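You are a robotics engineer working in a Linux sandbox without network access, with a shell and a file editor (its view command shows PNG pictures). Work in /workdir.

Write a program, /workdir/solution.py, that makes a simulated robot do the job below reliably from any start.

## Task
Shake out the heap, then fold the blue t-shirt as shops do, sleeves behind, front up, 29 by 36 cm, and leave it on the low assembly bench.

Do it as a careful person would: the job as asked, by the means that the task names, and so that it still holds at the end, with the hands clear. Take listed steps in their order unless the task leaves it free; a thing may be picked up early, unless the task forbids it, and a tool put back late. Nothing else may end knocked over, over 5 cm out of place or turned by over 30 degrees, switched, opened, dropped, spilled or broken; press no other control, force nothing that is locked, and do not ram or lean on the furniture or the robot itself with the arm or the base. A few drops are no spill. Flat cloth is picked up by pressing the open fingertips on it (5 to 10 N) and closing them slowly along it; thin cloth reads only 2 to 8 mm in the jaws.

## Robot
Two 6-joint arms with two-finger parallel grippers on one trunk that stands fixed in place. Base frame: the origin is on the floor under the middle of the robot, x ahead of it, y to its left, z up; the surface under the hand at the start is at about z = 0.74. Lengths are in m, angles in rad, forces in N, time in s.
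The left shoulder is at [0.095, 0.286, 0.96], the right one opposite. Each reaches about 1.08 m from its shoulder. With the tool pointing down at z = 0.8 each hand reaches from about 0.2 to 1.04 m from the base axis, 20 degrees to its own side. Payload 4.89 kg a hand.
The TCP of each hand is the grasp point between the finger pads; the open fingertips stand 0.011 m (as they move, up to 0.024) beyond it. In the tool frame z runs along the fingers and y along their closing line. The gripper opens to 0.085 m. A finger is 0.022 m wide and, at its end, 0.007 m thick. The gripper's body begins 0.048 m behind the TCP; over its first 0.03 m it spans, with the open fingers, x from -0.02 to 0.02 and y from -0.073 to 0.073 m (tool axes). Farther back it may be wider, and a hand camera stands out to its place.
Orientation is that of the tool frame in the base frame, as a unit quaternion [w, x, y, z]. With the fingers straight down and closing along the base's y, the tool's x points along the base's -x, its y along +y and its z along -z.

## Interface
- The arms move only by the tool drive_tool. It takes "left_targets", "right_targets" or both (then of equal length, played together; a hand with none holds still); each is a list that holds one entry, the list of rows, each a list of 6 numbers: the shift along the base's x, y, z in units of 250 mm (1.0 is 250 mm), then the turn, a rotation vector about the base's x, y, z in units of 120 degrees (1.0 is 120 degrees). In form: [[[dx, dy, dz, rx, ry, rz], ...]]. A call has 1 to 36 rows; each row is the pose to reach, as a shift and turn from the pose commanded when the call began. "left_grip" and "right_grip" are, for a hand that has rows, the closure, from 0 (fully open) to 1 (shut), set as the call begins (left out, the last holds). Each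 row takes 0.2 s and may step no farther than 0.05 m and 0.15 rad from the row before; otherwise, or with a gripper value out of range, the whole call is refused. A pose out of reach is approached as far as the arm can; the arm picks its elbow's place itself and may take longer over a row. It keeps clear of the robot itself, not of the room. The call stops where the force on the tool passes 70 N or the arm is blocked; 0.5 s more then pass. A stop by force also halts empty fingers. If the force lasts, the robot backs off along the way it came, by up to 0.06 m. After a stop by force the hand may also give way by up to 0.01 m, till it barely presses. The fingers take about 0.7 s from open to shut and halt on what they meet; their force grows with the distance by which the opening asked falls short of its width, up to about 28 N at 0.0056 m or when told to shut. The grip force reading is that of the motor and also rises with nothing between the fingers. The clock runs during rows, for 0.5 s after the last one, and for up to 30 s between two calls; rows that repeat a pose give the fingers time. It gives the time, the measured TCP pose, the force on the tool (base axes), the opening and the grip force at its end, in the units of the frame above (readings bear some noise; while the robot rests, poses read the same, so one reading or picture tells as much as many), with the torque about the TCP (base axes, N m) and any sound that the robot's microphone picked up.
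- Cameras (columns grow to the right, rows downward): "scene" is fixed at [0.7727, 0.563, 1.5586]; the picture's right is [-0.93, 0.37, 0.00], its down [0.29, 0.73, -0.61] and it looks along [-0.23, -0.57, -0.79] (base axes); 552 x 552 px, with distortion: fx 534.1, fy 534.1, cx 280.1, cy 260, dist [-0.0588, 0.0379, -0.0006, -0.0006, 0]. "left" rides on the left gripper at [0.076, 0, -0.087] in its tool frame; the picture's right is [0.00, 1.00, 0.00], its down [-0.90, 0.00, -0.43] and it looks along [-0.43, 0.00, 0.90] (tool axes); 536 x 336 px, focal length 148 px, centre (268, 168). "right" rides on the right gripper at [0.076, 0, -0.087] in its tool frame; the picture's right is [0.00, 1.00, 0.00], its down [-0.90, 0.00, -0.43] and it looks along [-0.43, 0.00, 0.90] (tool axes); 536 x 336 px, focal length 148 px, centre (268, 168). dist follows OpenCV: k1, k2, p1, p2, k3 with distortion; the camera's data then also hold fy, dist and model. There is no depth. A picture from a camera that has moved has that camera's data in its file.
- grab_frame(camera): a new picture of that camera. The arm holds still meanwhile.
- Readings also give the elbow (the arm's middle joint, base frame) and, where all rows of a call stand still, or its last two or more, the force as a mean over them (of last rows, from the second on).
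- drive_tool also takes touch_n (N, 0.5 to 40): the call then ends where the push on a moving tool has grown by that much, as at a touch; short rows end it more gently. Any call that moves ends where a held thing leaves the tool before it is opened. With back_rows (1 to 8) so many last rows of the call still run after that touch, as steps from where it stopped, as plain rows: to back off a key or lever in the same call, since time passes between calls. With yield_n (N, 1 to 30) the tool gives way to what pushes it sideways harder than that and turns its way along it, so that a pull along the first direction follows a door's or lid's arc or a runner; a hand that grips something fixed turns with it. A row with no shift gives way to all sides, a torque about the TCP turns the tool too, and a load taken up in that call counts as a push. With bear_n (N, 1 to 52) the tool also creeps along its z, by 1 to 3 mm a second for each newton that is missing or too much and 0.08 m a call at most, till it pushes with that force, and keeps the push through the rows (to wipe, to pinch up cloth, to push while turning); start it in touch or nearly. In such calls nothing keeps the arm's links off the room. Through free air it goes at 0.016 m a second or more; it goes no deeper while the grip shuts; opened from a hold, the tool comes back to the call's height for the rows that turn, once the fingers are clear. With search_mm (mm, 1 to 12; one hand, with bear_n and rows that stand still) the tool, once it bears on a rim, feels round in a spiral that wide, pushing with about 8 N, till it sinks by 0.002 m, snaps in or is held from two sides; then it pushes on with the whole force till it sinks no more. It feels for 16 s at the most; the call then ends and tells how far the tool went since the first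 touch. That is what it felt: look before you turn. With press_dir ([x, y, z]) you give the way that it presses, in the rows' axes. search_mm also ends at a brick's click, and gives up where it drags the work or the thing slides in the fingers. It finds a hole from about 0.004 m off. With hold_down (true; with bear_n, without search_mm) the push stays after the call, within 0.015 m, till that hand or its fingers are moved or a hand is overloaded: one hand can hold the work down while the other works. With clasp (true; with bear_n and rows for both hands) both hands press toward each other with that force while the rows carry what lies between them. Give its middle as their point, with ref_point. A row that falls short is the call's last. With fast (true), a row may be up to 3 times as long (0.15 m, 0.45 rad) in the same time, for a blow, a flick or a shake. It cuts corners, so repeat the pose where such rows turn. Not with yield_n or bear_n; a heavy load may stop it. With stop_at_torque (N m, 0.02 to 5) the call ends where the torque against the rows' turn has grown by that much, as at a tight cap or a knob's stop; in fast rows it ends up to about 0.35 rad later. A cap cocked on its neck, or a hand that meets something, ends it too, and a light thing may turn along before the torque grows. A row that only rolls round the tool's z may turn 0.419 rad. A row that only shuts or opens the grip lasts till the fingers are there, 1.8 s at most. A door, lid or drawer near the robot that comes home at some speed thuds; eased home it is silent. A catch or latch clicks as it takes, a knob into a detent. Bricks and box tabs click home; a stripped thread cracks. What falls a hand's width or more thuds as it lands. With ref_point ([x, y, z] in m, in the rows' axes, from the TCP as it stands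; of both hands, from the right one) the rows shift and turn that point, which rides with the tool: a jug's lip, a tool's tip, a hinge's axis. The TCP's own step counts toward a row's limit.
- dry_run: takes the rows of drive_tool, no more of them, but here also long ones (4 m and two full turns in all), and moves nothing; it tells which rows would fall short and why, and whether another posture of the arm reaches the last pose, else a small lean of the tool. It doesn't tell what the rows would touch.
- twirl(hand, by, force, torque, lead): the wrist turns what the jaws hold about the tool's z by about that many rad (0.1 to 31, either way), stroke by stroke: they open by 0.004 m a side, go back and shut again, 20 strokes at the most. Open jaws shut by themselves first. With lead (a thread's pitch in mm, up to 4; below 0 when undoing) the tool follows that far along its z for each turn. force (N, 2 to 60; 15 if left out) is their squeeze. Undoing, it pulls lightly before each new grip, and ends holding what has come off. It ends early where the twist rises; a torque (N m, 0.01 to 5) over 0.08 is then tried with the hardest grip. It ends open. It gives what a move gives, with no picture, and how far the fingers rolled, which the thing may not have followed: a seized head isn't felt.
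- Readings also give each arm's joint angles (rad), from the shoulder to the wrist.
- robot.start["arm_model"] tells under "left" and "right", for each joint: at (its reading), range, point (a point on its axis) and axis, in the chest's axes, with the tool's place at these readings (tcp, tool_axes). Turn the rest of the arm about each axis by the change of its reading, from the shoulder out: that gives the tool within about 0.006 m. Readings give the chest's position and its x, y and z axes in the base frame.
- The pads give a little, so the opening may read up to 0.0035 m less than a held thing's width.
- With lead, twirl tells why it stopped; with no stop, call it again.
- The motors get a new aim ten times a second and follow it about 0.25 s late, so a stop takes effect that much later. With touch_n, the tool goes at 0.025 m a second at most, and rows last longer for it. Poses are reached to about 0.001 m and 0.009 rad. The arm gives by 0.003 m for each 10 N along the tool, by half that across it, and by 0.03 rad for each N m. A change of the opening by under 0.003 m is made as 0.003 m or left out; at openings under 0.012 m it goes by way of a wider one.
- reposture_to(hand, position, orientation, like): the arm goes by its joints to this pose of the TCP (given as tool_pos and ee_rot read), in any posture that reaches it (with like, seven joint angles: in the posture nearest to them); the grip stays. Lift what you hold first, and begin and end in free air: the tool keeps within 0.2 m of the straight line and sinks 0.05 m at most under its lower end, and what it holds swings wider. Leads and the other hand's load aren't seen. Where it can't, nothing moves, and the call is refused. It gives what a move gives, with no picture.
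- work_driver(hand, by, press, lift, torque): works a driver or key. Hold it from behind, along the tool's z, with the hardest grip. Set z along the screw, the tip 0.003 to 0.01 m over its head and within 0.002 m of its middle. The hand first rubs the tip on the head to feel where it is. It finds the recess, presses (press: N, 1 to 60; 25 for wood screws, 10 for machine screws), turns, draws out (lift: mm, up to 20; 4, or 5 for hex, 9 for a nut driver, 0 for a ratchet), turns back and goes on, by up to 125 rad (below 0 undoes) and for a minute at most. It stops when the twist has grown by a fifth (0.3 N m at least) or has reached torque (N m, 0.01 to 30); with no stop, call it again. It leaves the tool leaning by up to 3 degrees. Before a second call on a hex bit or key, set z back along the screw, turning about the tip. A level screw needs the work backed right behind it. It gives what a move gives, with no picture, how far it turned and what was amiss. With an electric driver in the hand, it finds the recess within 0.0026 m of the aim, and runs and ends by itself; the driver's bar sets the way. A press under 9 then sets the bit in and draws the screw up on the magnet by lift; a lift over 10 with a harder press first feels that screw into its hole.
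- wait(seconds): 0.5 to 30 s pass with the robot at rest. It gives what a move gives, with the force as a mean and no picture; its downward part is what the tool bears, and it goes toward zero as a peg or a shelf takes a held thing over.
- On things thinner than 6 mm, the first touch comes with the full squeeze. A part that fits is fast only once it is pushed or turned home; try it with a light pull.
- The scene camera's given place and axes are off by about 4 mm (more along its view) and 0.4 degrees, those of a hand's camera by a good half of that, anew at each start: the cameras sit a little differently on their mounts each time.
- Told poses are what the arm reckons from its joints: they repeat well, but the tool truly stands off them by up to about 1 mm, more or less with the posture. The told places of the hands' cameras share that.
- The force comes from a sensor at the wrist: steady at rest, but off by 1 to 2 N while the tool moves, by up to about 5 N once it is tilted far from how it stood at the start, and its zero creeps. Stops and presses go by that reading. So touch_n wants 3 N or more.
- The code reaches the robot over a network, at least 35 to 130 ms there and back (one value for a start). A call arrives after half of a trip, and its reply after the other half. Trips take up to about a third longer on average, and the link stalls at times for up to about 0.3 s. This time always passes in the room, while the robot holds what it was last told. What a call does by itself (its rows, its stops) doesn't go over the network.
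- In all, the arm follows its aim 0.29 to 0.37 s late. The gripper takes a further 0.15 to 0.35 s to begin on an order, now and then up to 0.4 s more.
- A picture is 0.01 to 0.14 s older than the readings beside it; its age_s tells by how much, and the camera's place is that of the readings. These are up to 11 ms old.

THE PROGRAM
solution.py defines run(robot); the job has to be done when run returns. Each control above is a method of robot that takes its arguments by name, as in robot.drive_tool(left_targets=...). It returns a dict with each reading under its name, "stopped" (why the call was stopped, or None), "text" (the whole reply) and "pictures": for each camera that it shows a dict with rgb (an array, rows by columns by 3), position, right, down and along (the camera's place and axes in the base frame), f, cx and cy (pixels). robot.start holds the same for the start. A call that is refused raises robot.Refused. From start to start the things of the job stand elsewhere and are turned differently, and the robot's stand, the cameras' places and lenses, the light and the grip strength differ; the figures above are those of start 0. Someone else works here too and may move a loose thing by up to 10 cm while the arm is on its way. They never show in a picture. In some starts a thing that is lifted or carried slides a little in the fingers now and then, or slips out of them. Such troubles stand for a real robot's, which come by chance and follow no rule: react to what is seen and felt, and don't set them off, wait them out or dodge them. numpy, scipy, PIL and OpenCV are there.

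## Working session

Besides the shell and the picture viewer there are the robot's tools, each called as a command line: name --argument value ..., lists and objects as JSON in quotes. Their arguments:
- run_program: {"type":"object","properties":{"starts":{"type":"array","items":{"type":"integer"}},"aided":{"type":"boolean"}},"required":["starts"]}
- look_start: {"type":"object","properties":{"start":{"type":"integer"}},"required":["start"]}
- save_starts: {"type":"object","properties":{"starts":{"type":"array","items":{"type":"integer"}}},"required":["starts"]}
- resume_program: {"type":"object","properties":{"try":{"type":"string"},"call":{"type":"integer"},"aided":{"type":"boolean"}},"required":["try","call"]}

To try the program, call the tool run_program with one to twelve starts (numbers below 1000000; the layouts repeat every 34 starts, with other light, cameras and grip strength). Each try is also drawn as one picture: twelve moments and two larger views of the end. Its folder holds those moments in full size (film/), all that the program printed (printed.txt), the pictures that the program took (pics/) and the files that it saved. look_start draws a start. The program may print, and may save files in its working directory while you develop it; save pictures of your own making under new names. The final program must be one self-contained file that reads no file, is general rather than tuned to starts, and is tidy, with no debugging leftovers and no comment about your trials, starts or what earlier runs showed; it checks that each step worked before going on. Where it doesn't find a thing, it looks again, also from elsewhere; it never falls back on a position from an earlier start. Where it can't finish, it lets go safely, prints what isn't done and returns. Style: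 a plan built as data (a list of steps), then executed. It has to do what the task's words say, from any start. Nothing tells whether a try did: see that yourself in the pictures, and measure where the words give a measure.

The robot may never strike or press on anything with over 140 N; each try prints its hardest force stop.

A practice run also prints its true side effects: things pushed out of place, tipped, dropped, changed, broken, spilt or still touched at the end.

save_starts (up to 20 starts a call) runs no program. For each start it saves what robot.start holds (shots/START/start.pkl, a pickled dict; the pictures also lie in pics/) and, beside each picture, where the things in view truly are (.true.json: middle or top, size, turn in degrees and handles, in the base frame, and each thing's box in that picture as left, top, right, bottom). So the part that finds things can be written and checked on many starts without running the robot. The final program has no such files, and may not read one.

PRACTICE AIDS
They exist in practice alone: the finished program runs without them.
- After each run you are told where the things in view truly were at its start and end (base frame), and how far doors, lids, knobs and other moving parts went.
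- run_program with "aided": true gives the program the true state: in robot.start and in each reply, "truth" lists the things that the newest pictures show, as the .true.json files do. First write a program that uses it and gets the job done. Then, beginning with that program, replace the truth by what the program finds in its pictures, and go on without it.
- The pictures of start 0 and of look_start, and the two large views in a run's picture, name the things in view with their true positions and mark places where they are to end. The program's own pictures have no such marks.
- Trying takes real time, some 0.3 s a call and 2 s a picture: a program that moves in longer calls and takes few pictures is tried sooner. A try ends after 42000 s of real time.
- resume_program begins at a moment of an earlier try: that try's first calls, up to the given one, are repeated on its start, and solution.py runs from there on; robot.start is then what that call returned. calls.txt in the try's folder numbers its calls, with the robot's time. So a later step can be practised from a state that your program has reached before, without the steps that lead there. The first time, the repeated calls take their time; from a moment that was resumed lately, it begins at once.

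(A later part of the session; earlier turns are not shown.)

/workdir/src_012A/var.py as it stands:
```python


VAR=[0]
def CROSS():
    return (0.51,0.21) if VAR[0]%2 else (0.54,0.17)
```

```bash
cd /workdir; cat src/f_plan.py dev/var.py dev/proxy.py
```

```text
# ---------------------------------------------------------------- the steps

PACKET_WIDTH, PACKET_LENGTH, TOLERANCE = 0.29, 0.36, 0.03
HEM_WIDTH, PRINT_DEPTH = 0.47, 0.238
FOLD_BULGE = 0.015
LANDS_FIRST = np.array([-1.0, -0.1])
TIME_LIMIT = 520.0


def reach_ahead(y, radius):
    """The largest x at which the right hand is within a radius of its arm's base."""
    base = ARM_BASE["right"]
    return base[0] + np.sqrt(max(radius ** 2 - (y - base[1]) ** 2, 0.1))


def far_end(lane, y):
    return min(lane.near + 0.66, reach_ahead(y, LOW_REACH - 0.02))


def lay_away(lane, length, drop):
    """Spread and shake the cloth, which hangs by drop, then lay it down with its lower end toward the robot."""
    middle = min((lane.right + lane.left) / 2, lane.right + LANE_MARGIN + length / 2)
    end = far_end(lane, lane.right + LANE_MARGIN)
    landing = max(end - drop + 0.06, lane.near + 0.1)
    path = [(landing, drop, 0.35), (end, drop + landing - end, 0.35), (end, 0.05, 0.3)]
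    return [(Worker.spread, (max(landing - 0.15, 0.29), middle), drop + 0.11, length), (Worker.shake,),
            (Worker.lay, path), (Worker.release,)]


def shake_out(view, lane, attempt):
    """Hang the shirt by a tip and shake it, take its lowest corner as well, and lay it out between the two."""
    tips = view.outline[lane.contains(view.outline, 0.06)]
    if not len(tips):
        return None
    offsets = tips - view.cells.mean(axis=0)
    scores = view.pointedness(tips, 0.06) + 0.3 * np.linalg.norm(offsets, axis=1)
    if attempt:
        scores += offsets @ LANDS_FIRST
    if attempt % 3 == 2:
        scores -= np.linalg.norm(tips - tips[np.argmax(scores)], axis=1) < 0.12
    tip = tips[np.argmax(scores)]
    spot = view.inside(tip, 0.018)
    start = np.array([lane.near + 0.2, min(max(lane.right - 0.06, 0.0), lane.left - 0.78)])
    trail = [(start + [0, aside], height, 0.4) for aside, height in ((0.1, 0.87), (0.56, 0.43), (0.66, 0.38))]
    return [(Worker.pinch, {"left": spot}, heading(spot - tip) + ACROSS), (Worker.lift, {"left": start}, 0.9),
            (Worker.shake,), (Worker.carry, {"left": trail}), (Worker.pinch_trail_end, start + [0, 0.25]),
            *lay_away(lane, 0.77, 0.48)]


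def spread_sleeves(view, lane, _):
    """Laid out by a diagonal, the shirt has one sleeve at its near tip and the other at the end farther from that."""
    ends = [view.corner([0.7, SIDE[hand]]) for hand in HANDS]
    base = unit(ends[0] - ends[1])
    nearward = np.array([-base[1], base[0]])
    tips = max((ends[0], view.corner(nearward - 0.4 * base)), (view.corner(nearward + 0.4 * base), ends[1]),
               key=lambda pair: np.linalg.norm(pair[0] - pair[1]))
    if view.area < 0.15 or np.max((view.cells - ends[0]) @ nearward) < 0.3 or np.linalg.norm(tips[0] - tips[1]) < 0.55:
        return None
    spots = {hand: view.inside(view.nearest_in_reach(hand, tip), 0.026) for hand, tip in zip(HANDS, tips)}
    return [(Worker.pinch, spots, ACROSS), *lay_away(lane, 0.68, 0.55)]


def hem_corners(view):
    """The near corners, if the near end is a straight edge as wide as the hem, between parallel sides."""
    across = np.array([0.0, 1.0])
    for _ in range(2):
        left, right = (view.corner(SIDE[hand] * across + [-across[1], across[0]]) for hand in HANDS)
        across = unit(left - right)
    sheet, width = Sheet(view, (left + right) / 2, across), np.linalg.norm(left - right)
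    sags = sheet.first_edge(np.linspace(-0.4, 0.4, 9) * width)
    flare = np.ptp(sheet.sides(np.arange(0.05, 0.26, 0.02)), axis=0) - width
    found = (across[1] > 0.9 and abs(width - HEM_WIDTH) < 0.06 and sheet.length > 0.38
             and np.all(np.abs(sags) < 0.04) and np.all((flare > -0.07) & (flare < 0.1)))
    return found and (left, right)


def spread_shoulders(view, lane, _):
    """Hang the shirt by its hem, so that the collar falls open, and lay it down with the collar toward the robot."""
    corners = hem_corners(view)
    if not corners:
        return None
    spots = {hand: view.inside(corner, 0.028) for hand, corner in zip(HANDS, corners)}
    y, landing = lane.right + 0.11, max(lane.near + 0.05, 0.34, lane.right + 0.24)
    end = far_end(lane, y)
    path = [(landing, 0.69, 0.3), (landing + 0.23, 0.53, 0.3), (end, 0.76 + landing - end, 0.35), (end + 0.02, 0.05, 0.3)]
    return [(Worker.pinch, spots, ALONG), (Worker.spread, (landing - 0.03, y + 0.22), 0.72, HEM_WIDTH - 0.03),
            (Worker.lay, path), (Worker.release,)]


def fold_in_half(view, lane, _):
    """Hang the shirt by its shoulders, lay the hem half down on its front, and lay the chest back over it."""
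    sheet = Sheet(view, (view.cells[:, 0].min(), 0.0))
    right, left = sheet.sides(np.arange(0.29, 0.35, 0.02))
    middle = np.mean([right, left]) if view.print is None else view.print[1]
    us = middle + np.array([HOLD(), -HOLD()])
    vs = sheet.first_edge(us)
    if not (np.all(np.abs(left - right - HEM_WIDTH) < 0.11) and np.all(vs < 0.11)):
        return None
    spots = {hand: sheet.place(u, v + 0.02) for hand, u, v in zip(HANDS, us, vs)}
    y = lane.right + 0.32
    way, landing = 1, lane.near + 0.13
    if view.print is None:
        way, landing = -1, min(lane.near + 0.45, reach_ahead(y - HOLD(), 0.92))
    chest = PACKET_LENGTH - 0.065
    turn = landing + way * (0.66 - chest)
    path = [(landing, 0.66, 0.25), (turn, chest + 0.024, 0.3), (turn - way * 0.03, chest + 0.024, 0.1),
            (turn - way * (chest + 0.02), 0.04, 0.25), (turn - way * (chest + 0.03), 0.035, 0.1)]
    return [(Worker.pinch, spots, ALONG), (Worker.spread, (landing - way * 0.03, y), 0.69, 2 * HOLD() + 0.03),
            (Worker.lay, path), (Worker.release,)]


def folded_sheet(view):
    """The shirt measured from its cross fold, right below the print, if it lies folded in half with the front up."""
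    if view.print is None:
        return None
    sheet = Sheet(view, view.print)
    way = 1 if sheet.length > -sheet.v.min() else -1
    sheet, us = Sheet(view, view.print, way=way), np.linspace(-0.1, 0.1, 11)
    for _ in range(2):
        vs = sheet.first_edge(us)
        if np.isnan(vs).any():
            return None
        slope, _ = np.polyfit(us, vs, 1)
        sheet = Sheet(view, view.print, sheet.across + slope * sheet.along, way)
    sheet = Sheet(view, sheet.place(0.0, np.mean(sheet.first_edge(us))), sheet.across, way)
    return sheet if abs(sheet.length - PACKET_LENGTH) < LENTOL and np.ptp(vs) < 0.03 and sheet.across[1] > 0.9 else None


def fold_under(sheet, side, u, drag):
    """Lift the shirt by a lengthwise line, so that the part beyond it hangs, and lay the line down over that part."""
    spots = sorted((sheet.place(u, v) for v in (0.035, 0.26)), key=lambda spot: -spot[0])
    out = SIDE[side] * sheet.across
    path = ((-0.02, 0.08, 0.25), (drag - 0.18, 0.22, 0.25), (drag - 0.12, 0.1, 0.25), (drag - 0.055, 0.045, 0.2),
            (drag, 0.036, 0.15))
    return [(Worker.pinch, dict(zip(HANDS, spots)), ACROSS),
            (Worker.carry, {hand: [(spot + shift * out, height, speed) for shift, height, speed in path]
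                            for hand, spot in zip(HANDS, spots)}), (Worker.release,)]


def fold_right(view, lane, _):
    """Fold the right side and its sleeve under; while the left side lies open, a pull to the right smooths them."""
    sheet = folded_sheet(view)
    if not sheet or -sheet.u.min() < PACKET_WIDTH / 2 + TOLERANCE:
        return None
    u = FOLD_BULGE - PACKET_WIDTH / 2
    room = sheet.place(u, PACKET_LENGTH / 2)[1] - lane.right - 0.085
    return fold_under(sheet, "right", u, np.clip(room, 0.015, 0.12 if sheet.u.max() > 0.22 else 0.015))


def fold_left(view, lane, _):
    """Fold the left side and its sleeve under, at the packet's width from the right edge."""
    sheet = folded_sheet(view)
    if not sheet or -sheet.u.min() >= PACKET_WIDTH / 2 + TOLERANCE or np.ptp(sheet.u) < PACKET_WIDTH + TOLERANCE:
        return None
    right = np.mean(sheet.sides(np.arange(0.04, 0.28, 0.02))[0])
    return fold_under(sheet, "left", right + PACKET_WIDTH - FOLD_BULGE - 0.005, 0.015)


def packet_size(view):
    """The width and length of the folded shirt, or None if it is not a square packet with the print on top."""
    sheet = folded_sheet(view)
    if not sheet:
        return None
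    width, length = np.ptp(sheet.u), np.ptp(sheet.v)
    neat = (abs(width - PACKET_WIDTH) < TOLERANCE and view.area > 0.8 * width * length
            and abs(sheet.u.min() + sheet.u.max()) < 0.08)
    return (width, length) if neat else None


@dataclass(frozen=True)
class Step:
    """build(view, lane, attempt) gives the step's moves if the shirt lies ready for it."""
    name: str
    build: Callable
    attempts: int
    follows: Callable = None


PLAN = [
    Step("shake out the heap", shake_out, 12),
    Step("spread the sleeves", spread_sleeves, 4, follows=shake_out),
    Step("spread the shoulders", spread_shoulders, 2, follows=shake_out),
    Step("fold the hem half behind", fold_in_half, 2, follows=spread_shoulders),
    Step("fold the right side behind", fold_right, 3, follows=fold_in_half),
    Step("fold the left side behind", fold_left, 3, follows=fold_in_half),
]


# ---------------------------------------------------------------- running the plan

def next_step(view, lane, attempts):
    """The latest step of the plan that the shirt lies ready for, with its moves."""
    for step in reversed(PLAN):
        due = attempts[step.build] < step.attempts and (not step.follows or attempts[step.follows])
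        moves = due and step.build(view, lane, attempts[step.build])
        if moves:
            return step, moves
    raise Setback("no step of the plan fits how the shirt lies")


def work(worker):
    """Look, do the next step and look again, until the shirt is folded; gives its size."""
    attempts = Counter(BEGUN)
    while True:
        view = worker.survey()
        size = packet_size(view)
        if size:
            return size
        if worker.time() > TIME_LIMIT:
            raise Setback("the time is up")
        step, moves = next_step(view, worker.lane, attempts)
        attempts = Counter({done.build: attempts[done.build] + (done is step) for done in PLAN[:PLAN.index(step) + 1]})
        print(f"{worker.time():.0f} s: {step.name}")
        try:
            for move, *arguments in moves:
                move(worker, *arguments)
        except Setback as setback:
            print(f"  broken off: {setback}")
            worker.let_go()


def run(robot):
    try:
        width, length = work(Worker(robot))
        print(f"Done: the shirt lies folded, front up, {100 * width:.0f} by {100 * length:.0f} cm.")
    except Setback as setback:
        print(f"Not done: the shirt is not folded, as {setback}.")


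VAR=[0]; BEGUN={}; LENTOL=0.07
def HOLD():
    return (0.15,0.17,0.19)[VAR[0]%3]


# ======== development wrapper
import time as _time, pickle as _pickle, traceback as _tb
_CAP=12000; RESUME_AT=2
def _wrap(name,before):
    f=getattr(Worker,name)
    def g(self,*a,**k):
        before(self,*a,**k); return f(self,*a,**k)
    g.__name__=name; setattr(Worker,name,g)
def _pinch(self,spots,closing=None):
    if P.truth and P.shirt():
        oc=np.array(P.shirt()['own_corners'])[:,:2]
        note('spots',{h:(np.round(s,3).tolist(),np.linalg.norm(oc-s,axis=1).round(2).tolist()) for h,s in spots.items()})
_wrap('pinch',_pinch)
for _n in ('lay',): _wrap(_n,lambda self,*a,**k:self.arms.picture('scene'))
_next_step=next_step
_count=Counter()
def next_step(view,lane,attempts):
    step,moves=_next_step(view,lane,attempts)
    note('STEP',step.name,np.round([lane.near,lane.right,lane.left],3),'area',round(view.area,3),'print',view.print)
    _count[step.name]+=1
    if _count[step.name]>3 or (PLAN.index(step)<3 and _count[PLAN[3].name]): raise KeyError('dev abort')
    return step,moves
class _Proxy:
    def __init__(s, robot):
        s._r=robot; s.start=robot.start; s.Refused=robot.Refused; s.t0=_time.time(); s.n=0
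        s.f=open('log.txt','w'); s.rec=[]; s.truth=robot.start.get('truth'); s.st=robot.start
        s.rec.append((0,'start',{}, {k:v for k,v in robot.start.items() if k!='pictures'}))
    def shirt(s):
        for t in s.truth or []:
            if 'shirt' in t['name']: return t
    def note(s,*a): print('   #',*a,file=s.f,flush=True)
    def __getattr__(s,name):
        fn=getattr(s._r,name)
        def call(**kw):
            who='/'.join(f.name for f in _tb.extract_stack()[-6:-1] if f.name not in('drive','follow','run','_run','picture','<module>','main','work','stay','look_from','g','<lambda>'))
            if _time.time()-s.t0>_CAP: raise KeyError('real time cap')
            try: res=fn(**kw)
            except s.Refused as e:
                s.note('REFUSED',who,e); raise
            s.n+=1
            if any('shirt' in t['name'] for t in res.get('truth') or []): s.truth=res['truth']
            s.rec.append((s.n,name,kw,{k:v for k,v in res.items() if k!='pictures'}))
            r3=lambda v,n=3:' '.join(f'{x:.{n}f}' for x in v)
            if name=='grab_frame':
                t=s.shirt()
                print(s.n,'pic',kw['camera'],who,(t['lies_open'],t['own_corners'],t['neck']) if t else '',file=s.f,flush=True)
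            elif 'left_tool_pos' in res:
                s.st=res; rows=len((kw.get('left_targets') or kw.get('right_targets') or [[]])[0])
                print(s.n,f"[{_time.time()-s.t0:.0f}] t={res['time_s']:.1f} {who} n={rows}",*[f"{h[0].upper()}({r3(res[h+'_tool_pos'])}) w{res[h+'_gripper_width']*1000:.1f} F({r3(res[h+'_force'],1)})" for h in HANDS if h+'_targets' in kw],*(['STOP',res['stopped'][:70]] if res['stopped'] else []),*(['SHORT'] if 'short' in res['text'] else []),res.get('sound',''),file=s.f,flush=True)
            return res
        return call
_run=run
def run(robot):
    global note,P
    P=p=_Proxy(robot); note=p.note
    VAR[0]=int(robot.start['pictures']['scene']['f']*10); note('VAR',VAR[0]%12)
    if robot.start['time_s']>1: BEGUN.update({s.build:1 for s in PLAN[:RESUME_AT]})
    try: _run(p)
    except Exception: p.note(_tb.format_exc()); print('CRASH',_tb.format_exc()[-300:])
    _pickle.dump(p.rec,open('rec.pkl','wb'))
```

```bash
cd /workdir; cat dev/s1.py dev/z1.py dev/p4.py dev/p5.py dev/util.py dev/p1.py dev/mock1.py; cat keep.sh; ls keep runs
```

```text
"""top views of all hand camera pictures of runs: python3 dev/s1.py out cols res run[:n,n..]..."""
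import sys; sys.path[:0]=['dev','/tmp','.']
from util import *
import p1
def tops(run,only=None,res=0.0036):
    s=int(run.split('start')[-1].split('_')[0]); x0,ya,yb=p1.lay(s); out=[]
    for p in pics(run):
        if p['cam']=='scene' and not(only and p['n'] in only) or (only and p['n'] not in only): continue
        if p['cam']=='scene': out.append(label(cv2.resize(p['rgb'],(int(.92/res),int(.92/res)),interpolation=cv2.INTER_AREA),f"{s}:{p['n']}")); continue
        im,f=top(p,(x0+.37,(ya+yb)/2-.02),(.42,.46),res)
        if p['truth']:
            for q,c in zip(p['truth']['own_corners']+[p['truth']['neck']],[(255,0,0)]*2+[(0,255,255)]*2+[(255,255,0)]): cv2.circle(im,f(q),2,c,-1)
        out.append(label(im,f"{s}:{p['n']}"))
    return out
if __name__=='__main__':
    ims=[]
    for a in sys.argv[4:]:
        r,_,o=a.partition(':'); ims+=tops('keep/'+r,[int(x) for x in o.split(',')] if o else None,float(sys.argv[3]))
    grid(ims,int(sys.argv[2]),sys.argv[1]); print(len(ims))
import sys; sys.path[:0]=['dev','/tmp','.']
from util import *
import p1
ims=[]
for a in sys.argv[4:]:
    r,n,cx,cy=a.split(':'); s=int(r.split('start')[-1].split('_')[0]); x0,ya,yb=p1.lay(s)
    p=[p for p in pics('keep/'+r) if p['n']==int(n)][0]
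    hs=float(sys.argv[3])
    im,f=top(p,(x0+float(cx),ya+float(cy)),(hs,hs),hs/190)
    g=im.astype(float); im=np.clip((g-g.mean())*1.8+128,0,255).astype(np.uint8)
    if p['truth']:
        for q,c in zip(p['truth']['own_corners']+[p['truth']['neck']],[(255,0,0)]*2+[(0,255,255)]*2+[(255,255,0)]): cv2.circle(im,f(q),2,c,-1)
        print(a,np.round(p['truth']['own_corners'],3).tolist())
    ims.append(label(im,f'{s}:{n}'))
grid(ims,int(sys.argv[2]),sys.argv[1])
import sys,time; sys.path[:0]=['dev','/tmp','.']
from p1 import *
def views(run):
    s=int(run.split('start')[-1].split('_')[0]); P=[p for p in pics('keep/'+run) if p['cam']=='left']; G=[]
    for p in P:
        if G and p['n']==G[-1][-1]['n']+2: G[-1].append(p)
        else: G.append([p])
    for g in G:
        v=S.View(g); yield s,g,v,S.View(g[:1]).lane(lay(s)[0])
if __name__=='__main__':
  for run in sys.argv[1:]:
    for s,g,v,L in views(run):
        if v.area<0.09: continue
        sh=S.Sheet(v); sags=np.array([sh.ends(u)[0] for u in np.linspace(-0.4,0.4,9)*sh.end_width]); fl=sh.widths(.05,.26)-sh.end_width
        pr=sh.local(v.print) if len(v.print) else np.zeros((1,2))
        print(f"{s}:{g[0]['n']} A{v.area:.3f} w{sh.end_width:.3f} L{sh.length:.3f} al{sh.along[0]:.2f} sag{sags.min():.3f}/{sags.max():.3f} fl{fl.min():.3f}/{fl.max():.3f} white{len(v.print)*16e-6:.4f} c{pr.mean(0).round(3)} ptp{np.ptp(pr,axis=0).round(3)} vmin{pr[:,1].min():.3f} hemx{sh.origin[0]-L.near:.3f}")
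import sys; sys.path[:0]=['dev','/tmp','.']
from p4 import *
from p3 import decide,draw
ims=[]
for run in sys.argv[1:]:
    for s,g,v,L in views(run):
        n,sp=decide(v,L)
        if g[0]['n']>2: ims.append(draw(v,g,L,f"{s}:{g[0]['n']} {n}",sp))
grid([cv2.resize(i,None,fx=.62,fy=.62,interpolation=cv2.INTER_AREA) for i in ims],10,'v/a.png')
import json,glob,pickle,os,numpy as np,cv2
def load(f):
    p=json.load(open(f[:-4]+'.json')); p['rgb']=cv2.imread(f)[...,::-1].copy(); p['file']=f; return p
def proj(p,X):
    d=np.asarray(X,float)-p['position']; z=np.maximum(d@np.array(p['along']),1e-3); x=d@np.array(p['right'])/z; y=d@np.array(p['down'])/z
    if 'dist' in p:
        k1,k2,p1,p2,k3=p['dist']; r=x*x+y*y; s=1+k1*r+k2*r*r+k3*r**3
        x,y=x*s+2*p1*x*y+p2*(r+2*x*x),y*s+p1*(r+2*y*y)+2*p2*x*y
    return np.stack([p['cx']-.5+p['f']*x,p['cy']-.5+p.get('fy',p['f'])*y],-1)
def top(p,c,half=(0.44,0.5),res=0.003,gamma=0.7,z=0.745):
    xs=c[0]+half[0]-np.arange(0,2*half[0]-1e-6,res); ys=c[1]+half[1]-np.arange(0,2*half[1]-1e-6,res)
    X=np.stack([*np.meshgrid(xs,ys,indexing='ij'),np.full((len(xs),len(ys)),z)],-1)
    m=proj(p,X).astype(np.float32); im=cv2.remap(p['rgb'],m[...,0],m[...,1],cv2.INTER_CUBIC)
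    return (255*(im/255)**gamma).astype(np.uint8), lambda q:(int((ys[0]-q[1])/res),int((xs[0]-q[0])/res))
def pics(run):
    """grabbed pictures in order, with the truth and readings at that time"""
    fs=[f for f in sorted(glob.glob(run+'/pics/*.png'),key=lambda f:int(os.path.basename(f).split('_')[0])) if not os.path.basename(f).startswith('000')]
    rec=pickle.load(open(run+'/rec.pkl','rb')); out=[]; st=rec[0][3]; i=0
    for n,name,kw,res in rec:
        if 'left_tool_pos' in res: st=res
        if name=='grab_frame':
            while not fs[i].endswith(kw['camera']+'.png'): i+=1
            p=load(fs[i]); i+=1; p['n']=n; p['cam']=kw['camera']; p['st']=st
            p['truth']=next((t for t in res.get('truth') or [] if 'shirt' in t['name']),None); out.append(p)
    return out
def bench(run):
    s=int(run.rstrip('/').split('start')[-1].split('_')[0])%34
    return json.load(open(f'/workdir/shots/{s}/pics/000_left.true.json'))['things'][0]['top']
def grid(ims,cols,out):
    h=max(i.shape[0] for i in ims); w=max(i.shape[1] for i in ims)
    ims=[cv2.copyMakeBorder(np.ascontiguousarray(i),0,h-i.shape[0],0,w-i.shape[1],cv2.BORDER_CONSTANT) for i in ims]
    while len(ims)%cols: ims.append(ims[0]*0)
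    cv2.imwrite(out,np.vstack([np.hstack(ims[i:i+cols]) for i in range(0,len(ims),cols)])[...,::-1])
def label(im,s): cv2.putText(im,str(s),(3,14),0,0.5,(255,255,0),1); return im
import sys,time; sys.path[:0]=['dev','/tmp','.']
from util import *
import lib as S
import json
def lay(s):
    s%=34
    T={t['name']:t for f in ('left','right','scene') for t in json.load(open(f'/workdir/shots/{s}/pics/000_{f}.true.json'))['things']}
    b=T['low assembly bench']['top']; t=T['white laundry tote']; a=np.radians(t['yaw'])
    return b[0]-.4, t['centre'][1]+.145*abs(np.sin(a))+.106*abs(np.cos(a)), b[1]+.45
def show(v,ps,L=None):
    c,_=S.onto_bench(ps); im=(255*(c/255)**.7).astype(np.uint8)
    o=v.cloth&~S.ndimage.binary_erosion(v.cloth); im[o]=(255,255,0)
    im[v.cloth&(v.brightness>.25)]=(255,0,255)
    odd=((np.abs(v.blueness) > 0.2) | (np.abs(v.greenness) > 0.1) | (v.brightness > 0.55))&~v.cloth&v.seen
    im[odd,0]=255
    if L:
        im[int((L.near-.1)/S.CELL)]=(0,255,0)
        for y in (L.right,L.left): im[:,int((y+.6)/S.CELL)]=(0,255,0)
    return np.ascontiguousarray(im[::-1,::-1])
if __name__=='__main__':
  ims=[]
  for s in (0,1,4,9,13,15,17,18,21,22,23,32):
    out=[]
    for p in pics(f'runs/005_start{s}'):
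        if p['n'] in (2,28,44,60):
            t=time.time(); v=S.View([p]); L=v.lane(v.near_edge() if lay(s)[0]<.25 else lay(s)[0]); dt=time.time()-t
            out.append('%s %.2f %.2f|'%((np.array([L.near,L.right,L.left])-lay(s)).round(3),v.brightness[S.within((L.near+.03,.9),(lay(s)[1]+.02,lay(s)[2]))&~S.ndimage.binary_dilation(v.cloth,iterations=3)].max(),np.percentile(v.brightness[v.seen&S.within((L.near+.03,.9),(lay(s)[1]-.2,lay(s)[1]))],80)))
            if p['n'] in (2,60): ims.append(label(show(v,[p],L)[20:,40:-60].copy(),s))
    print(s,*out,round(dt,2))
  grid(ims,6,'v/a.png')
import sys,pickle,json,numpy as np,os,time,cv2
sys.path[:0]=['/tmp','/workdir/dev']; import lib as S
from scipy.spatial.transform import Rotation as Ro
from scipy import ndimage
from p1 import lay
class M:
    class Refused(Exception): pass
    def __init__(s,n):
        s.start=pickle.load(open(f'/workdir/shots/{n}/start.pkl','rb')); s.st=dict(s.start); s.bad=[]; s.lays={}; s.tag=''; s.ya=lay(n)[1]
    def grab_frame(s,camera): return s.st
    def drive_tool(s,**k):
        st0=s.st; st=s.st=dict(s.st); PP={}
        for h in S.HANDS:
            if h+'_targets' not in k: continue
            rows=np.array(k[h+'_targets'][0]); assert 1<=len(rows)<=36; p0=np.array(st[h+'_tool_pos']); r0=Ro.from_quat(np.roll(st[h+'_ee_rot'],-1)); p,r=p0,r0; m=3 if k.get('fast') else 1
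            for row in rows:
                p1=p0+row[:3]*.25; r1=Ro.from_rotvec(row[3:]*S.ROW_TURN)*r0
                assert np.linalg.norm(p1-p)<=.05*m and (r1*r.inv()).magnitude()<=.15*m
                PP.setdefault(h,[]).append((p1,r1)); p,r=p1,r1
            st[h+'_tool_pos']=p.tolist(); st[h+'_ee_rot']=np.roll(r.as_quat(),1).tolist()
            if h+'_grip' in k: assert 0<=k[h+'_grip']<=1; st[h+'_gripper_width']=max(.004,.085*(1-k[h+'_grip']))
        worst=None; s.rows=PP; s.p0={h:np.array(st0[h+'_tool_pos']) for h in PP}
        if s.tag.endswith(':lay'): s.lays.setdefault(s.tag,[]).append((s.p0,PP))
        for i in range(len(rows)):
            q={h:PP[h][i] if h in PP else (np.array(st[h+'_tool_pos']),Ro.from_quat(np.roll(st[h+'_ee_rot'],-1))) for h in S.HANDS}
            o={h:S.postures(h,*q[h]) for h in S.HANDS}
            c=(np.linalg.norm(o['left'][1][0][:,None]-o['right'][1][0],axis=-1)-S.ARM_RADII[:,None]-S.ARM_RADII).min()
            cr=max(S.crowding(h,q[h][0],Ro.concatenate([q[h][1]]),s.ya)[0] for h in q)
            if (c<0.03 or cr>0.012 or not all(v[0][0] for v in o.values())) and (worst is None or c<worst[0]): worst=(c,f'{s.tag} row{i}/{len(rows)} c={c:.3f} cr={cr:.3f} '+' '.join(f"{h[0]}{(q[h][0]-[0,0,.74]).round(2)}{'' if o[h][0][0] else 'X'}" for h in q))
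        if worst: s.bad.append(worst[1])
        if os.environ.get('V'): print(round(st['time_s'],1),s.tag,{h:' '.join('%.1f'%np.arccos(-r.as_matrix()[2,2].clip(-1,1)) for p,r in v) for h,v in PP.items()})
        st['time_s']+=len(rows)*.2+.7
        return st
RV=S.View
def fake(poly,L,pr=None):
    v=RV.__new__(RV); m=np.zeros(S.GRID.shape[:2],np.uint8)
    cv2.fillPoly(m,[np.round((np.array(poly)-S.GRID[0,0])/S.CELL)[:,::-1].astype(np.int32)],1)
    v.cloth=m>0; v.seen=np.ones_like(v.cloth); v.cells=S.GRID[v.cloth]; v.area=len(v.cells)*S.CELL**2; v.outline=S.GRID[v.cloth&~ndimage.binary_erosion(v.cloth)]; v.tree=S.cKDTree(v.cells)
    v.print=None if pr is None else np.array(pr); v.lane=lambda e:L; v.near_edge=lambda:L.near
    return v
from collections import Counter
def go(n):
    m=M(n); L=S.Lane(*lay(n)); W=S.Worker(m); x0,ya,yb=lay(n); cur=[None]; S.View=lambda p:cur[0]
    P=lambda pts:[(x0+a,ya+b) for a,b in pts]; hy=yb-.45-.09-ya; xe=min(.62,S.reach_ahead(ya+.08,1.02)-x0); wl=min(.83,yb-ya-.05)
    def shirt(x,y,r,l,top=.675): return P([(x,y-min(r,.235)),(x+.4,y-min(r,.25)),(x+.4,y-r),(x+top-.03-.0*r,y-min(r,.15)),(x+top,y-.075),(x+top,y+.075),(x+top-.03,y+min(l,.15)),(x+.4,y+l),(x+.4,y+min(l,.25)),(x,y+min(l,.235))])
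    T=P([(.08,.16),(xe-.15,.16),(xe,.07),(xe,.72),(xe-.15,.63),(.08,.63)])
    col=P([(.11,.255),(.18,.06),(.36,.08),(.6,.09),(.6,.57),(.36,.58),(.18,.6),(.11,.405)])
    def half(x,w,y,r,l): return P([(x,y-min(r,.245)),(x+w*.08,y-r),(x+w*.3,y-r),(x+w*.36,y-.075),(x+w*.36,y+.075),(x+w*.3,y+l),(x+w*.08,y+l),(x,y+min(l,.245))])
    states=[('heap',P([(.14,hy+.12),(.2,hy-.08),(.38,hy-.05),(.36,hy+.07)]),None),
      ('triB-left',P([(xe,.07),(.12,.33),(xe-.15,wl-.12),(xe,wl)]),None),('triB-right',P([(xe,.07),(xe-.15,.2),(.12,wl-.26),(xe,wl)]),None),
      ('T',T,None),('colF',col,(x0+.35,ya+.33)),('colB',col,None),
      ('halfN',half(.46,-1,.32,.28,.28),(x0+.34,ya+.32)),('rightN',half(.46,-1,.22,.145,.28),(x0+.34,ya+.22)),
      ('halfF',half(.08,1,.32,.28,.28),(x0+.2,ya+.32)),('rightF',half(.08,1,.22,.145,.28),(x0+.2,ya+.22))]
    lev=dict(heap=0,T=2,colF=3,colB=3,halfN=4,rightN=5,halfF=4,rightF=5)
    out=[]
    for name,poly,pr in states:
        cur[0]=fake(poly,L,pr); m.tag=name+':survey'; t0=W.time(); v=W.survey(); st,moves=S.next_step(v,L,Counter({q.build:1 for q in S.PLAN[:lev.get(name,1)]}))
        try:
          for mv,*a in moves:
            m.tag=name+':'+mv.__name__
            if mv.__name__=='pinch_trail_end': e=a[0]+[0,.03]; cur[0]=fake([e,e+[.1,.15],e+[-.1,.15]],L)
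            if 0: l,r=a[0]['left'],a[0]['right']; cur[0]=fake([l+[.02,-.02],r+[-.02,-.02],r+[.05,.4],l+[0,.4]],L)
            mv(W,*a)
        except S.Setback as e: m.bad.append(f'{m.tag} SETBACK {e}'); W.grips={}
        out.append(f'{st.build.__name__[:10]} {W.time()-t0:.0f}')
    print(n,np.round(lay(n),2),*(out if len(sys.argv)<4 else []))
    for b in m.bad: print('    ',b)
    return m
if __name__=='__main__':
  for n in map(int,sys.argv[1:]):
    t=time.time(); go(n)
  print('cpu',time.time()-t)
cd /workdir; for d in runs/$1_*; do mkdir -p keep/$(basename $d); cp -r $d/pics $d/rec.pkl $d/log.txt keep/$(basename $d)/; done
keep:
011_start12
011_start17
011_start2
011_start25
011_start3
011_start7
012_start1
012_start12
012_start16
012_start29
012_start3
012_start30

runs:
003_start0
004_start0
004_start1
004_start3
004_start7
005_start0
005_start1
005_start13
005_start15
005_start17
005_start18
005_start21
005_start22
005_start23
005_start32
005_start4
005_start9
006_start13
007_start0
007_start1
007_start3
007_start4
008_start13
009_start13
010_start10
010_start20
010_start29
010_start30
011_start12
011_start17
011_start2
011_start25
011_start3
011_start7
012_start1
012_start12
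012_start16
012_start29
012_start3
012_start30
```

```bash
cd /workdir; for r in 012_start3 012_start29; do echo == $r; grep -E "STEP|spots|pic " keep/$r/log.txt | cut -c1-330; done
```

```text
== 012_start3
2 pic left survey (0.12, [[0.594, 0.227, 0.742], [0.559, 0.247, 0.742], [0.591, 0.375, 0.755], [0.58, 0.317, 0.742]], [0.427, 0.291, 0.807])
   # STEP shake out the heap [ 0.232 -0.028  0.816] area 0.047 print None
   # spots {'left': ([0.597, 0.173], [0.05, 0.08, 0.2, 0.14])}
10 pic right pinch_trail_end (0.17, [[0.453, 0.673, 1.028], [0.358, 0.456, 0.776], [0.444, 0.336, 0.741], [0.384, 0.574, 0.783]], [0.375, 0.556, 0.75])
   # spots {'right': ([0.455, 0.352], [0.32, 0.14, 0.02, 0.23])}
18 pic scene  (0.15, [[0.342, 0.691, 1.247], [0.241, 0.46, 1.01], [0.323, 0.07, 1.3], [0.286, 0.403, 1.269]], [0.31, 0.33, 1.032])
23 pic left survey (0.37, [[0.875, 0.681, 0.742], [0.584, 0.456, 0.754], [0.903, 0.088, 0.742], [0.842, 0.403, 0.779]], [0.628, 0.333, 0.743])
25 pic left survey (0.37, [[0.875, 0.681, 0.742], [0.584, 0.456, 0.754], [0.903, 0.088, 0.742], [0.842, 0.403, 0.779]], [0.628, 0.333, 0.743])
   # STEP shake out the heap [ 0.232 -0.026  0.816] area 0.128 print None
   # spots {'left': ([0.597, 0.46], [0.35, 0.01, 0.48, 0.25])}
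33 pic right pinch_trail_end (0.25, [[0.502, 0.582, 0.743], [0.419, 0.664, 1.095], [0.431, 0.375, 0.771], [0.393, 0.252, 0.747]], [0.465, 0.251, 0.744])
   # spots {'right': ([0.526, 0.234], [0.35, 0.44, 0.17, 0.13])}
41 pic scene  (0.14, [[0.337, 0.582, 0.924], [0.31, 0.763, 1.306], [0.337, 0.34, 1.01], [0.347, 0.059, 1.013]], [0.315, 0.054, 1.269])
46 pic left survey (0.59, [[0.58, 0.59, 0.742], [0.887, 0.752, 0.756], [0.623, 0.341, 0.741], [0.648, 0.059, 0.743]], [0.875, 0.067, 0.746])
48 pic left survey (0.59, [[0.58, 0.59, 0.742], [0.887, 0.752, 0.756], [0.623, 0.341, 0.741], [0.648, 0.059, 0.743]], [0.875, 0.067, 0.746])
   # STEP spread the sleeves [ 0.232 -0.022  0.816] area 0.21 print None
   # spots {'left': ([0.907, 0.738], [0.36, 0.02, 0.49, 0.73]), 'right': ([0.645, 0.079], [0.52, 0.72, 0.26, 0.02])}
54 pic scene  (0.15, [[0.284, 0.513, 1.052], [0.289, 0.74, 1.373], [0.257, 0.262, 1.186], [0.29, 0.032, 1.369]], [0.328, 0.135, 1.104])
59 pic left survey (0.4, [[0.59, 0.512, 0.742], [0.896, 0.749, 0.756], [0.72, 0.278, 0.769], [0.903, 0.046, 0.749]], [0.694, 0.133, 0.742])
61 pic left survey (0.4, [[0.59, 0.512, 0.742], [0.896, 0.749, 0.756], [0.72, 0.278, 0.769], [0.903, 0.046, 0.749]], [0.694, 0.133, 0.742])
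   # STEP shake out the heap [ 0.232 -0.026  0.816] area 0.136 print None
   # spots {'left': ([0.602, 0.5], [0.02, 0.39, 0.25, 0.55])}
69 pic right pinch_trail_end (0.21, [[0.417, 0.663, 1.101], [0.391, 0.57, 0.744], [0.499, 0.165, 0.742], [0.432, 0.32, 0.774]], [0.468, 0.33, 0.743])
   # spots {'right': ([0.491, 0.185], [0.48, 0.4, 0.02, 0.15])}
77 pic scene  (0.14, [[0.308, 0.778, 1.312], [0.352, 0.463, 0.991], [0.314, 0.0, 1.298], [0.32, 0.426, 0.916]], [0.303, 0.113, 1.126])
82 pic left survey (0.5, [[0.872, 0.752, 0.744], [0.632, 0.466, 0.742], [0.884, 0.037, 0.741], [0.543, 0.426, 0.741]], [0.717, 0.119, 0.746])
84 pic left survey (0.5, [[0.872, 0.752, 0.744], [0.632, 0.466, 0.742], [0.884, 0.037, 0.741], [0.543, 0.426, 0.741]], [0.717, 0.119, 0.746])
   # STEP spread the sleeves [ 0.232 -0.029  0.816] area 0.174 print None
   # spots {'left': ([0.893, 0.735], [0.03, 0.37, 0.7, 0.47]), 'right': ([0.665, 0.16], [0.63, 0.31, 0.25, 0.29])}
92 pic scene  (0.09, [[0.288, 0.727, 1.371], [0.286, 0.656, 0.983], [0.306, 0.112, 0.942], [0.272, 0.259, 1.17]], [0.29, 0.044, 1.318])
97 pic left survey (0.74, [[0.883, 0.733, 0.765], [0.525, 0.656, 0.742], [0.505, 0.108, 0.742], [0.703, 0.261, 0.75]], [0.865, 0.049, 0.742])
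99 pic left survey (0.74, [[0.883, 0.733, 0.765], [0.525, 0.656, 0.742], [0.505, 0.108, 0.742], [0.703, 0.261, 0.75]], [0.865, 0.049, 0.742])
   # STEP spread the sleeves [ 0.232 -0.026  0.816] area 0.259 print None
   # spots {'left': ([0.909, 0.719], [0.03, 0.39, 0.73, 0.5]), 'right': ([0.507, 0.124], [0.72, 0.53, 0.02, 0.24])}
105 pic scene  (0.15, [[0.287, 0.726, 1.377], [0.27, 0.512, 1.056], [0.29, 0.034, 1.376], [0.315, 0.555, 0.912]], [0.313, 0.196, 1.034])
110 pic left survey (0.52, [[0.886, 0.747, 0.766], [0.599, 0.512, 0.746], [0.898, 0.039, 0.742], [0.466, 0.554, 0.745]], [0.601, 0.2, 0.742])
112 pic left survey (0.52, [[0.886, 0.747, 0.766], [0.599, 0.512, 0.746], [0.898, 0.039, 0.742], [0.466, 0.554, 0.745]], [0.601, 0.2, 0.742])
   # STEP spread the sleeves [ 0.232 -0.022  0.816] area 0.179 print None
== 012_start29
2 pic left survey (0.12, [[0.694, 0.327, 0.742], [0.659, 0.347, 0.742], [0.691, 0.475, 0.755], [0.68, 0.417, 0.742]], [0.527, 0.391, 0.807])
   # STEP shake out the heap [0.336 0.119 0.928] area 0.043 print None
   # spots {'left': ([0.708, 0.285], [0.04, 0.08, 0.19, 0.14])}
10 pic right pinch_trail_end (0.15, [[0.52, 0.791, 1.014], [0.391, 0.529, 0.77], [0.528, 0.471, 0.741], [0.484, 0.658, 0.79]], [0.483, 0.594, 0.748])
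   # spots {'right': ([0.46, 0.45], [0.35, 0.1, 0.07, 0.21])}
18 pic scene  (0.12, [[0.283, 0.866, 1.203], [0.302, 0.615, 0.898], [0.288, 0.235, 1.244], [0.267, 0.757, 0.997]], [0.279, 0.39, 1.094])
23 pic left survey (0.38, [[0.756, 0.864, 0.742], [0.501, 0.616, 0.742], [0.813, 0.233, 0.741], [0.548, 0.754, 0.741]], [0.649, 0.391, 0.742])
   # STEP shake out the heap [0.336 0.125 0.932] area 0.131 print None
   # spots {'left': ([0.526, 0.615], [0.34, 0.02, 0.48, 0.14])}
31 pic right pinch_trail_end (0.27, [[0.448, 0.606, 0.759], [0.518, 0.721, 1.108], [0.566, 0.41, 0.746], [0.636, 0.235, 0.753]], [0.612, 0.285, 0.748])
   # spots {'right': ([0.492, 0.192], [0.42, 0.53, 0.23, 0.15])}
39 pic scene  (0.14, [[0.25, 0.637, 0.94], [0.273, 0.898, 1.318], [0.327, 0.52, 0.953], [0.3, 0.14, 1.153]], [0.301, 0.213, 1.17])
44 pic left survey (0.5, [[0.479, 0.642, 0.742], [0.8, 0.875, 0.775], [0.586, 0.515, 0.741], [0.723, 0.158, 0.75]], [0.726, 0.22, 0.742])
   # STEP spread the sleeves [0.336 0.125 0.932] area 0.177 print None
   # spots {'left': ([0.501, 0.633], [0.02, 0.38, 0.15, 0.52]), 'right': ([0.834, 0.19], [0.57, 0.69, 0.41, 0.12])}
52 pic scene  (0.1, [[0.281, 0.839, 1.379], [0.292, 0.805, 0.95], [0.291, 0.285, 0.901], [0.255, 0.295, 1.266]], [0.247, 0.215, 1.264])
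57 pic left survey (0.58, [[0.793, 0.838, 0.771], [0.537, 0.811, 0.742], [0.476, 0.301, 0.742], [0.797, 0.304, 0.751]], [0.808, 0.203, 0.743])
   # STEP spread the sleeves [0.336 0.129 0.932] area 0.205 print None
   # spots {'left': ([0.552, 0.791], [0.25, 0.02, 0.5, 0.55]), 'right': ([0.81, 0.222], [0.62, 0.65, 0.34, 0.08])}
65 pic scene  (0.17, [[0.285, 0.71, 0.993], [0.29, 0.882, 1.374], [0.279, 0.425, 1.073], [0.287, 0.238, 1.085]], [0.281, 0.206, 1.378])
70 pic left survey (0.45, [[0.561, 0.711, 0.742], [0.797, 0.87, 0.752], [0.623, 0.424, 0.744], [0.675, 0.211, 0.755]], [0.782, 0.2, 0.766])
   # STEP shake out the heap [0.336 0.122 0.928] area 0.159 print None
   # spots {'left': ([0.672, 0.228], [0.5, 0.65, 0.2, 0.02])}
78 pic right pinch_trail_end (0.25, [[0.49, 0.418, 0.777], [0.508, 0.245, 0.742], [0.522, 0.287, 0.761], [0.533, 0.72, 1.096]], [0.582, 0.59, 0.776])
   # spots {'right': ([0.517, 0.261], [0.16, 0.02, 0.03, 0.46])}
86 pic scene  (0.15, [[0.27, 0.468, 1.005], [0.286, 0.133, 1.303], [0.317, 0.408, 0.834], [0.289, 0.9, 1.306]], [0.325, 0.757, 0.974])
91 pic left survey (0.53, [[0.526, 0.463, 0.752], [0.806, 0.19, 0.742], [0.406, 0.415, 0.741], [0.802, 0.851, 0.769]], [0.577, 0.751, 0.742])
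   # STEP spread the sleeves [0.336 0.124 0.928] area 0.189 print None
   # spots {'left': ([0.831, 0.87], [0.51, 0.68, 0.62, 0.03]), 'right': ([0.434, 0.406], [0.11, 0.43, 0.03, 0.58])}
99 pic scene  (0.13, [[0.29, 0.756, 0.881], [0.299, 0.3, 0.87], [0.291, 0.193, 1.366], [0.289, 0.836, 1.406]], [0.263, 0.548, 1.228])
104 pic left survey (0.61, [[0.439, 0.758, 0.752], [0.421, 0.297, 0.748], [0.794, 0.207, 0.741], [0.782, 0.843, 0.784]], [0.761, 0.547, 0.746])
   # STEP spread the shoulders [0.336 0.125 0.932] area 0.216 print None
   # spots {'left': ([0.467, 0.743], [0.03, 0.45, 0.63, 0.33]), 'right': ([0.445, 0.319], [0.44, 0.03, 0.37, 0.62])}
111 pic scene  (0.12, [[0.335, 0.672, 1.451], [0.344, 0.255, 1.431], [0.361, 0.243, 0.911], [0.376, 0.704, 0.916]], [0.374, 0.469, 0.807])
116 pic left survey (0.5, [[0.767, 0.684, 0.759], [0.782, 0.233, 0.742], [0.576, 0.212, 0.761], [0.649, 0.661, 0.741]], [0.447, 0.456, 0.742])
   # STEP shake out the heap [0.336 0.129 0.932] area 0.178 print None
```

```bash
cd /workdir; python3 dev/s1.py v/a.png 6 0.0032 012_start3:23,46,59,82,97,110 012_start29:23,44,57,70,91,104 012_start1:23 012_start16:23 012_start30:23 011_start2:24 011_start3:24 011_start7:24 011_start12:24 011_start17:24,48,70 011_start25:24 012_start12:23
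```

```text
24
```

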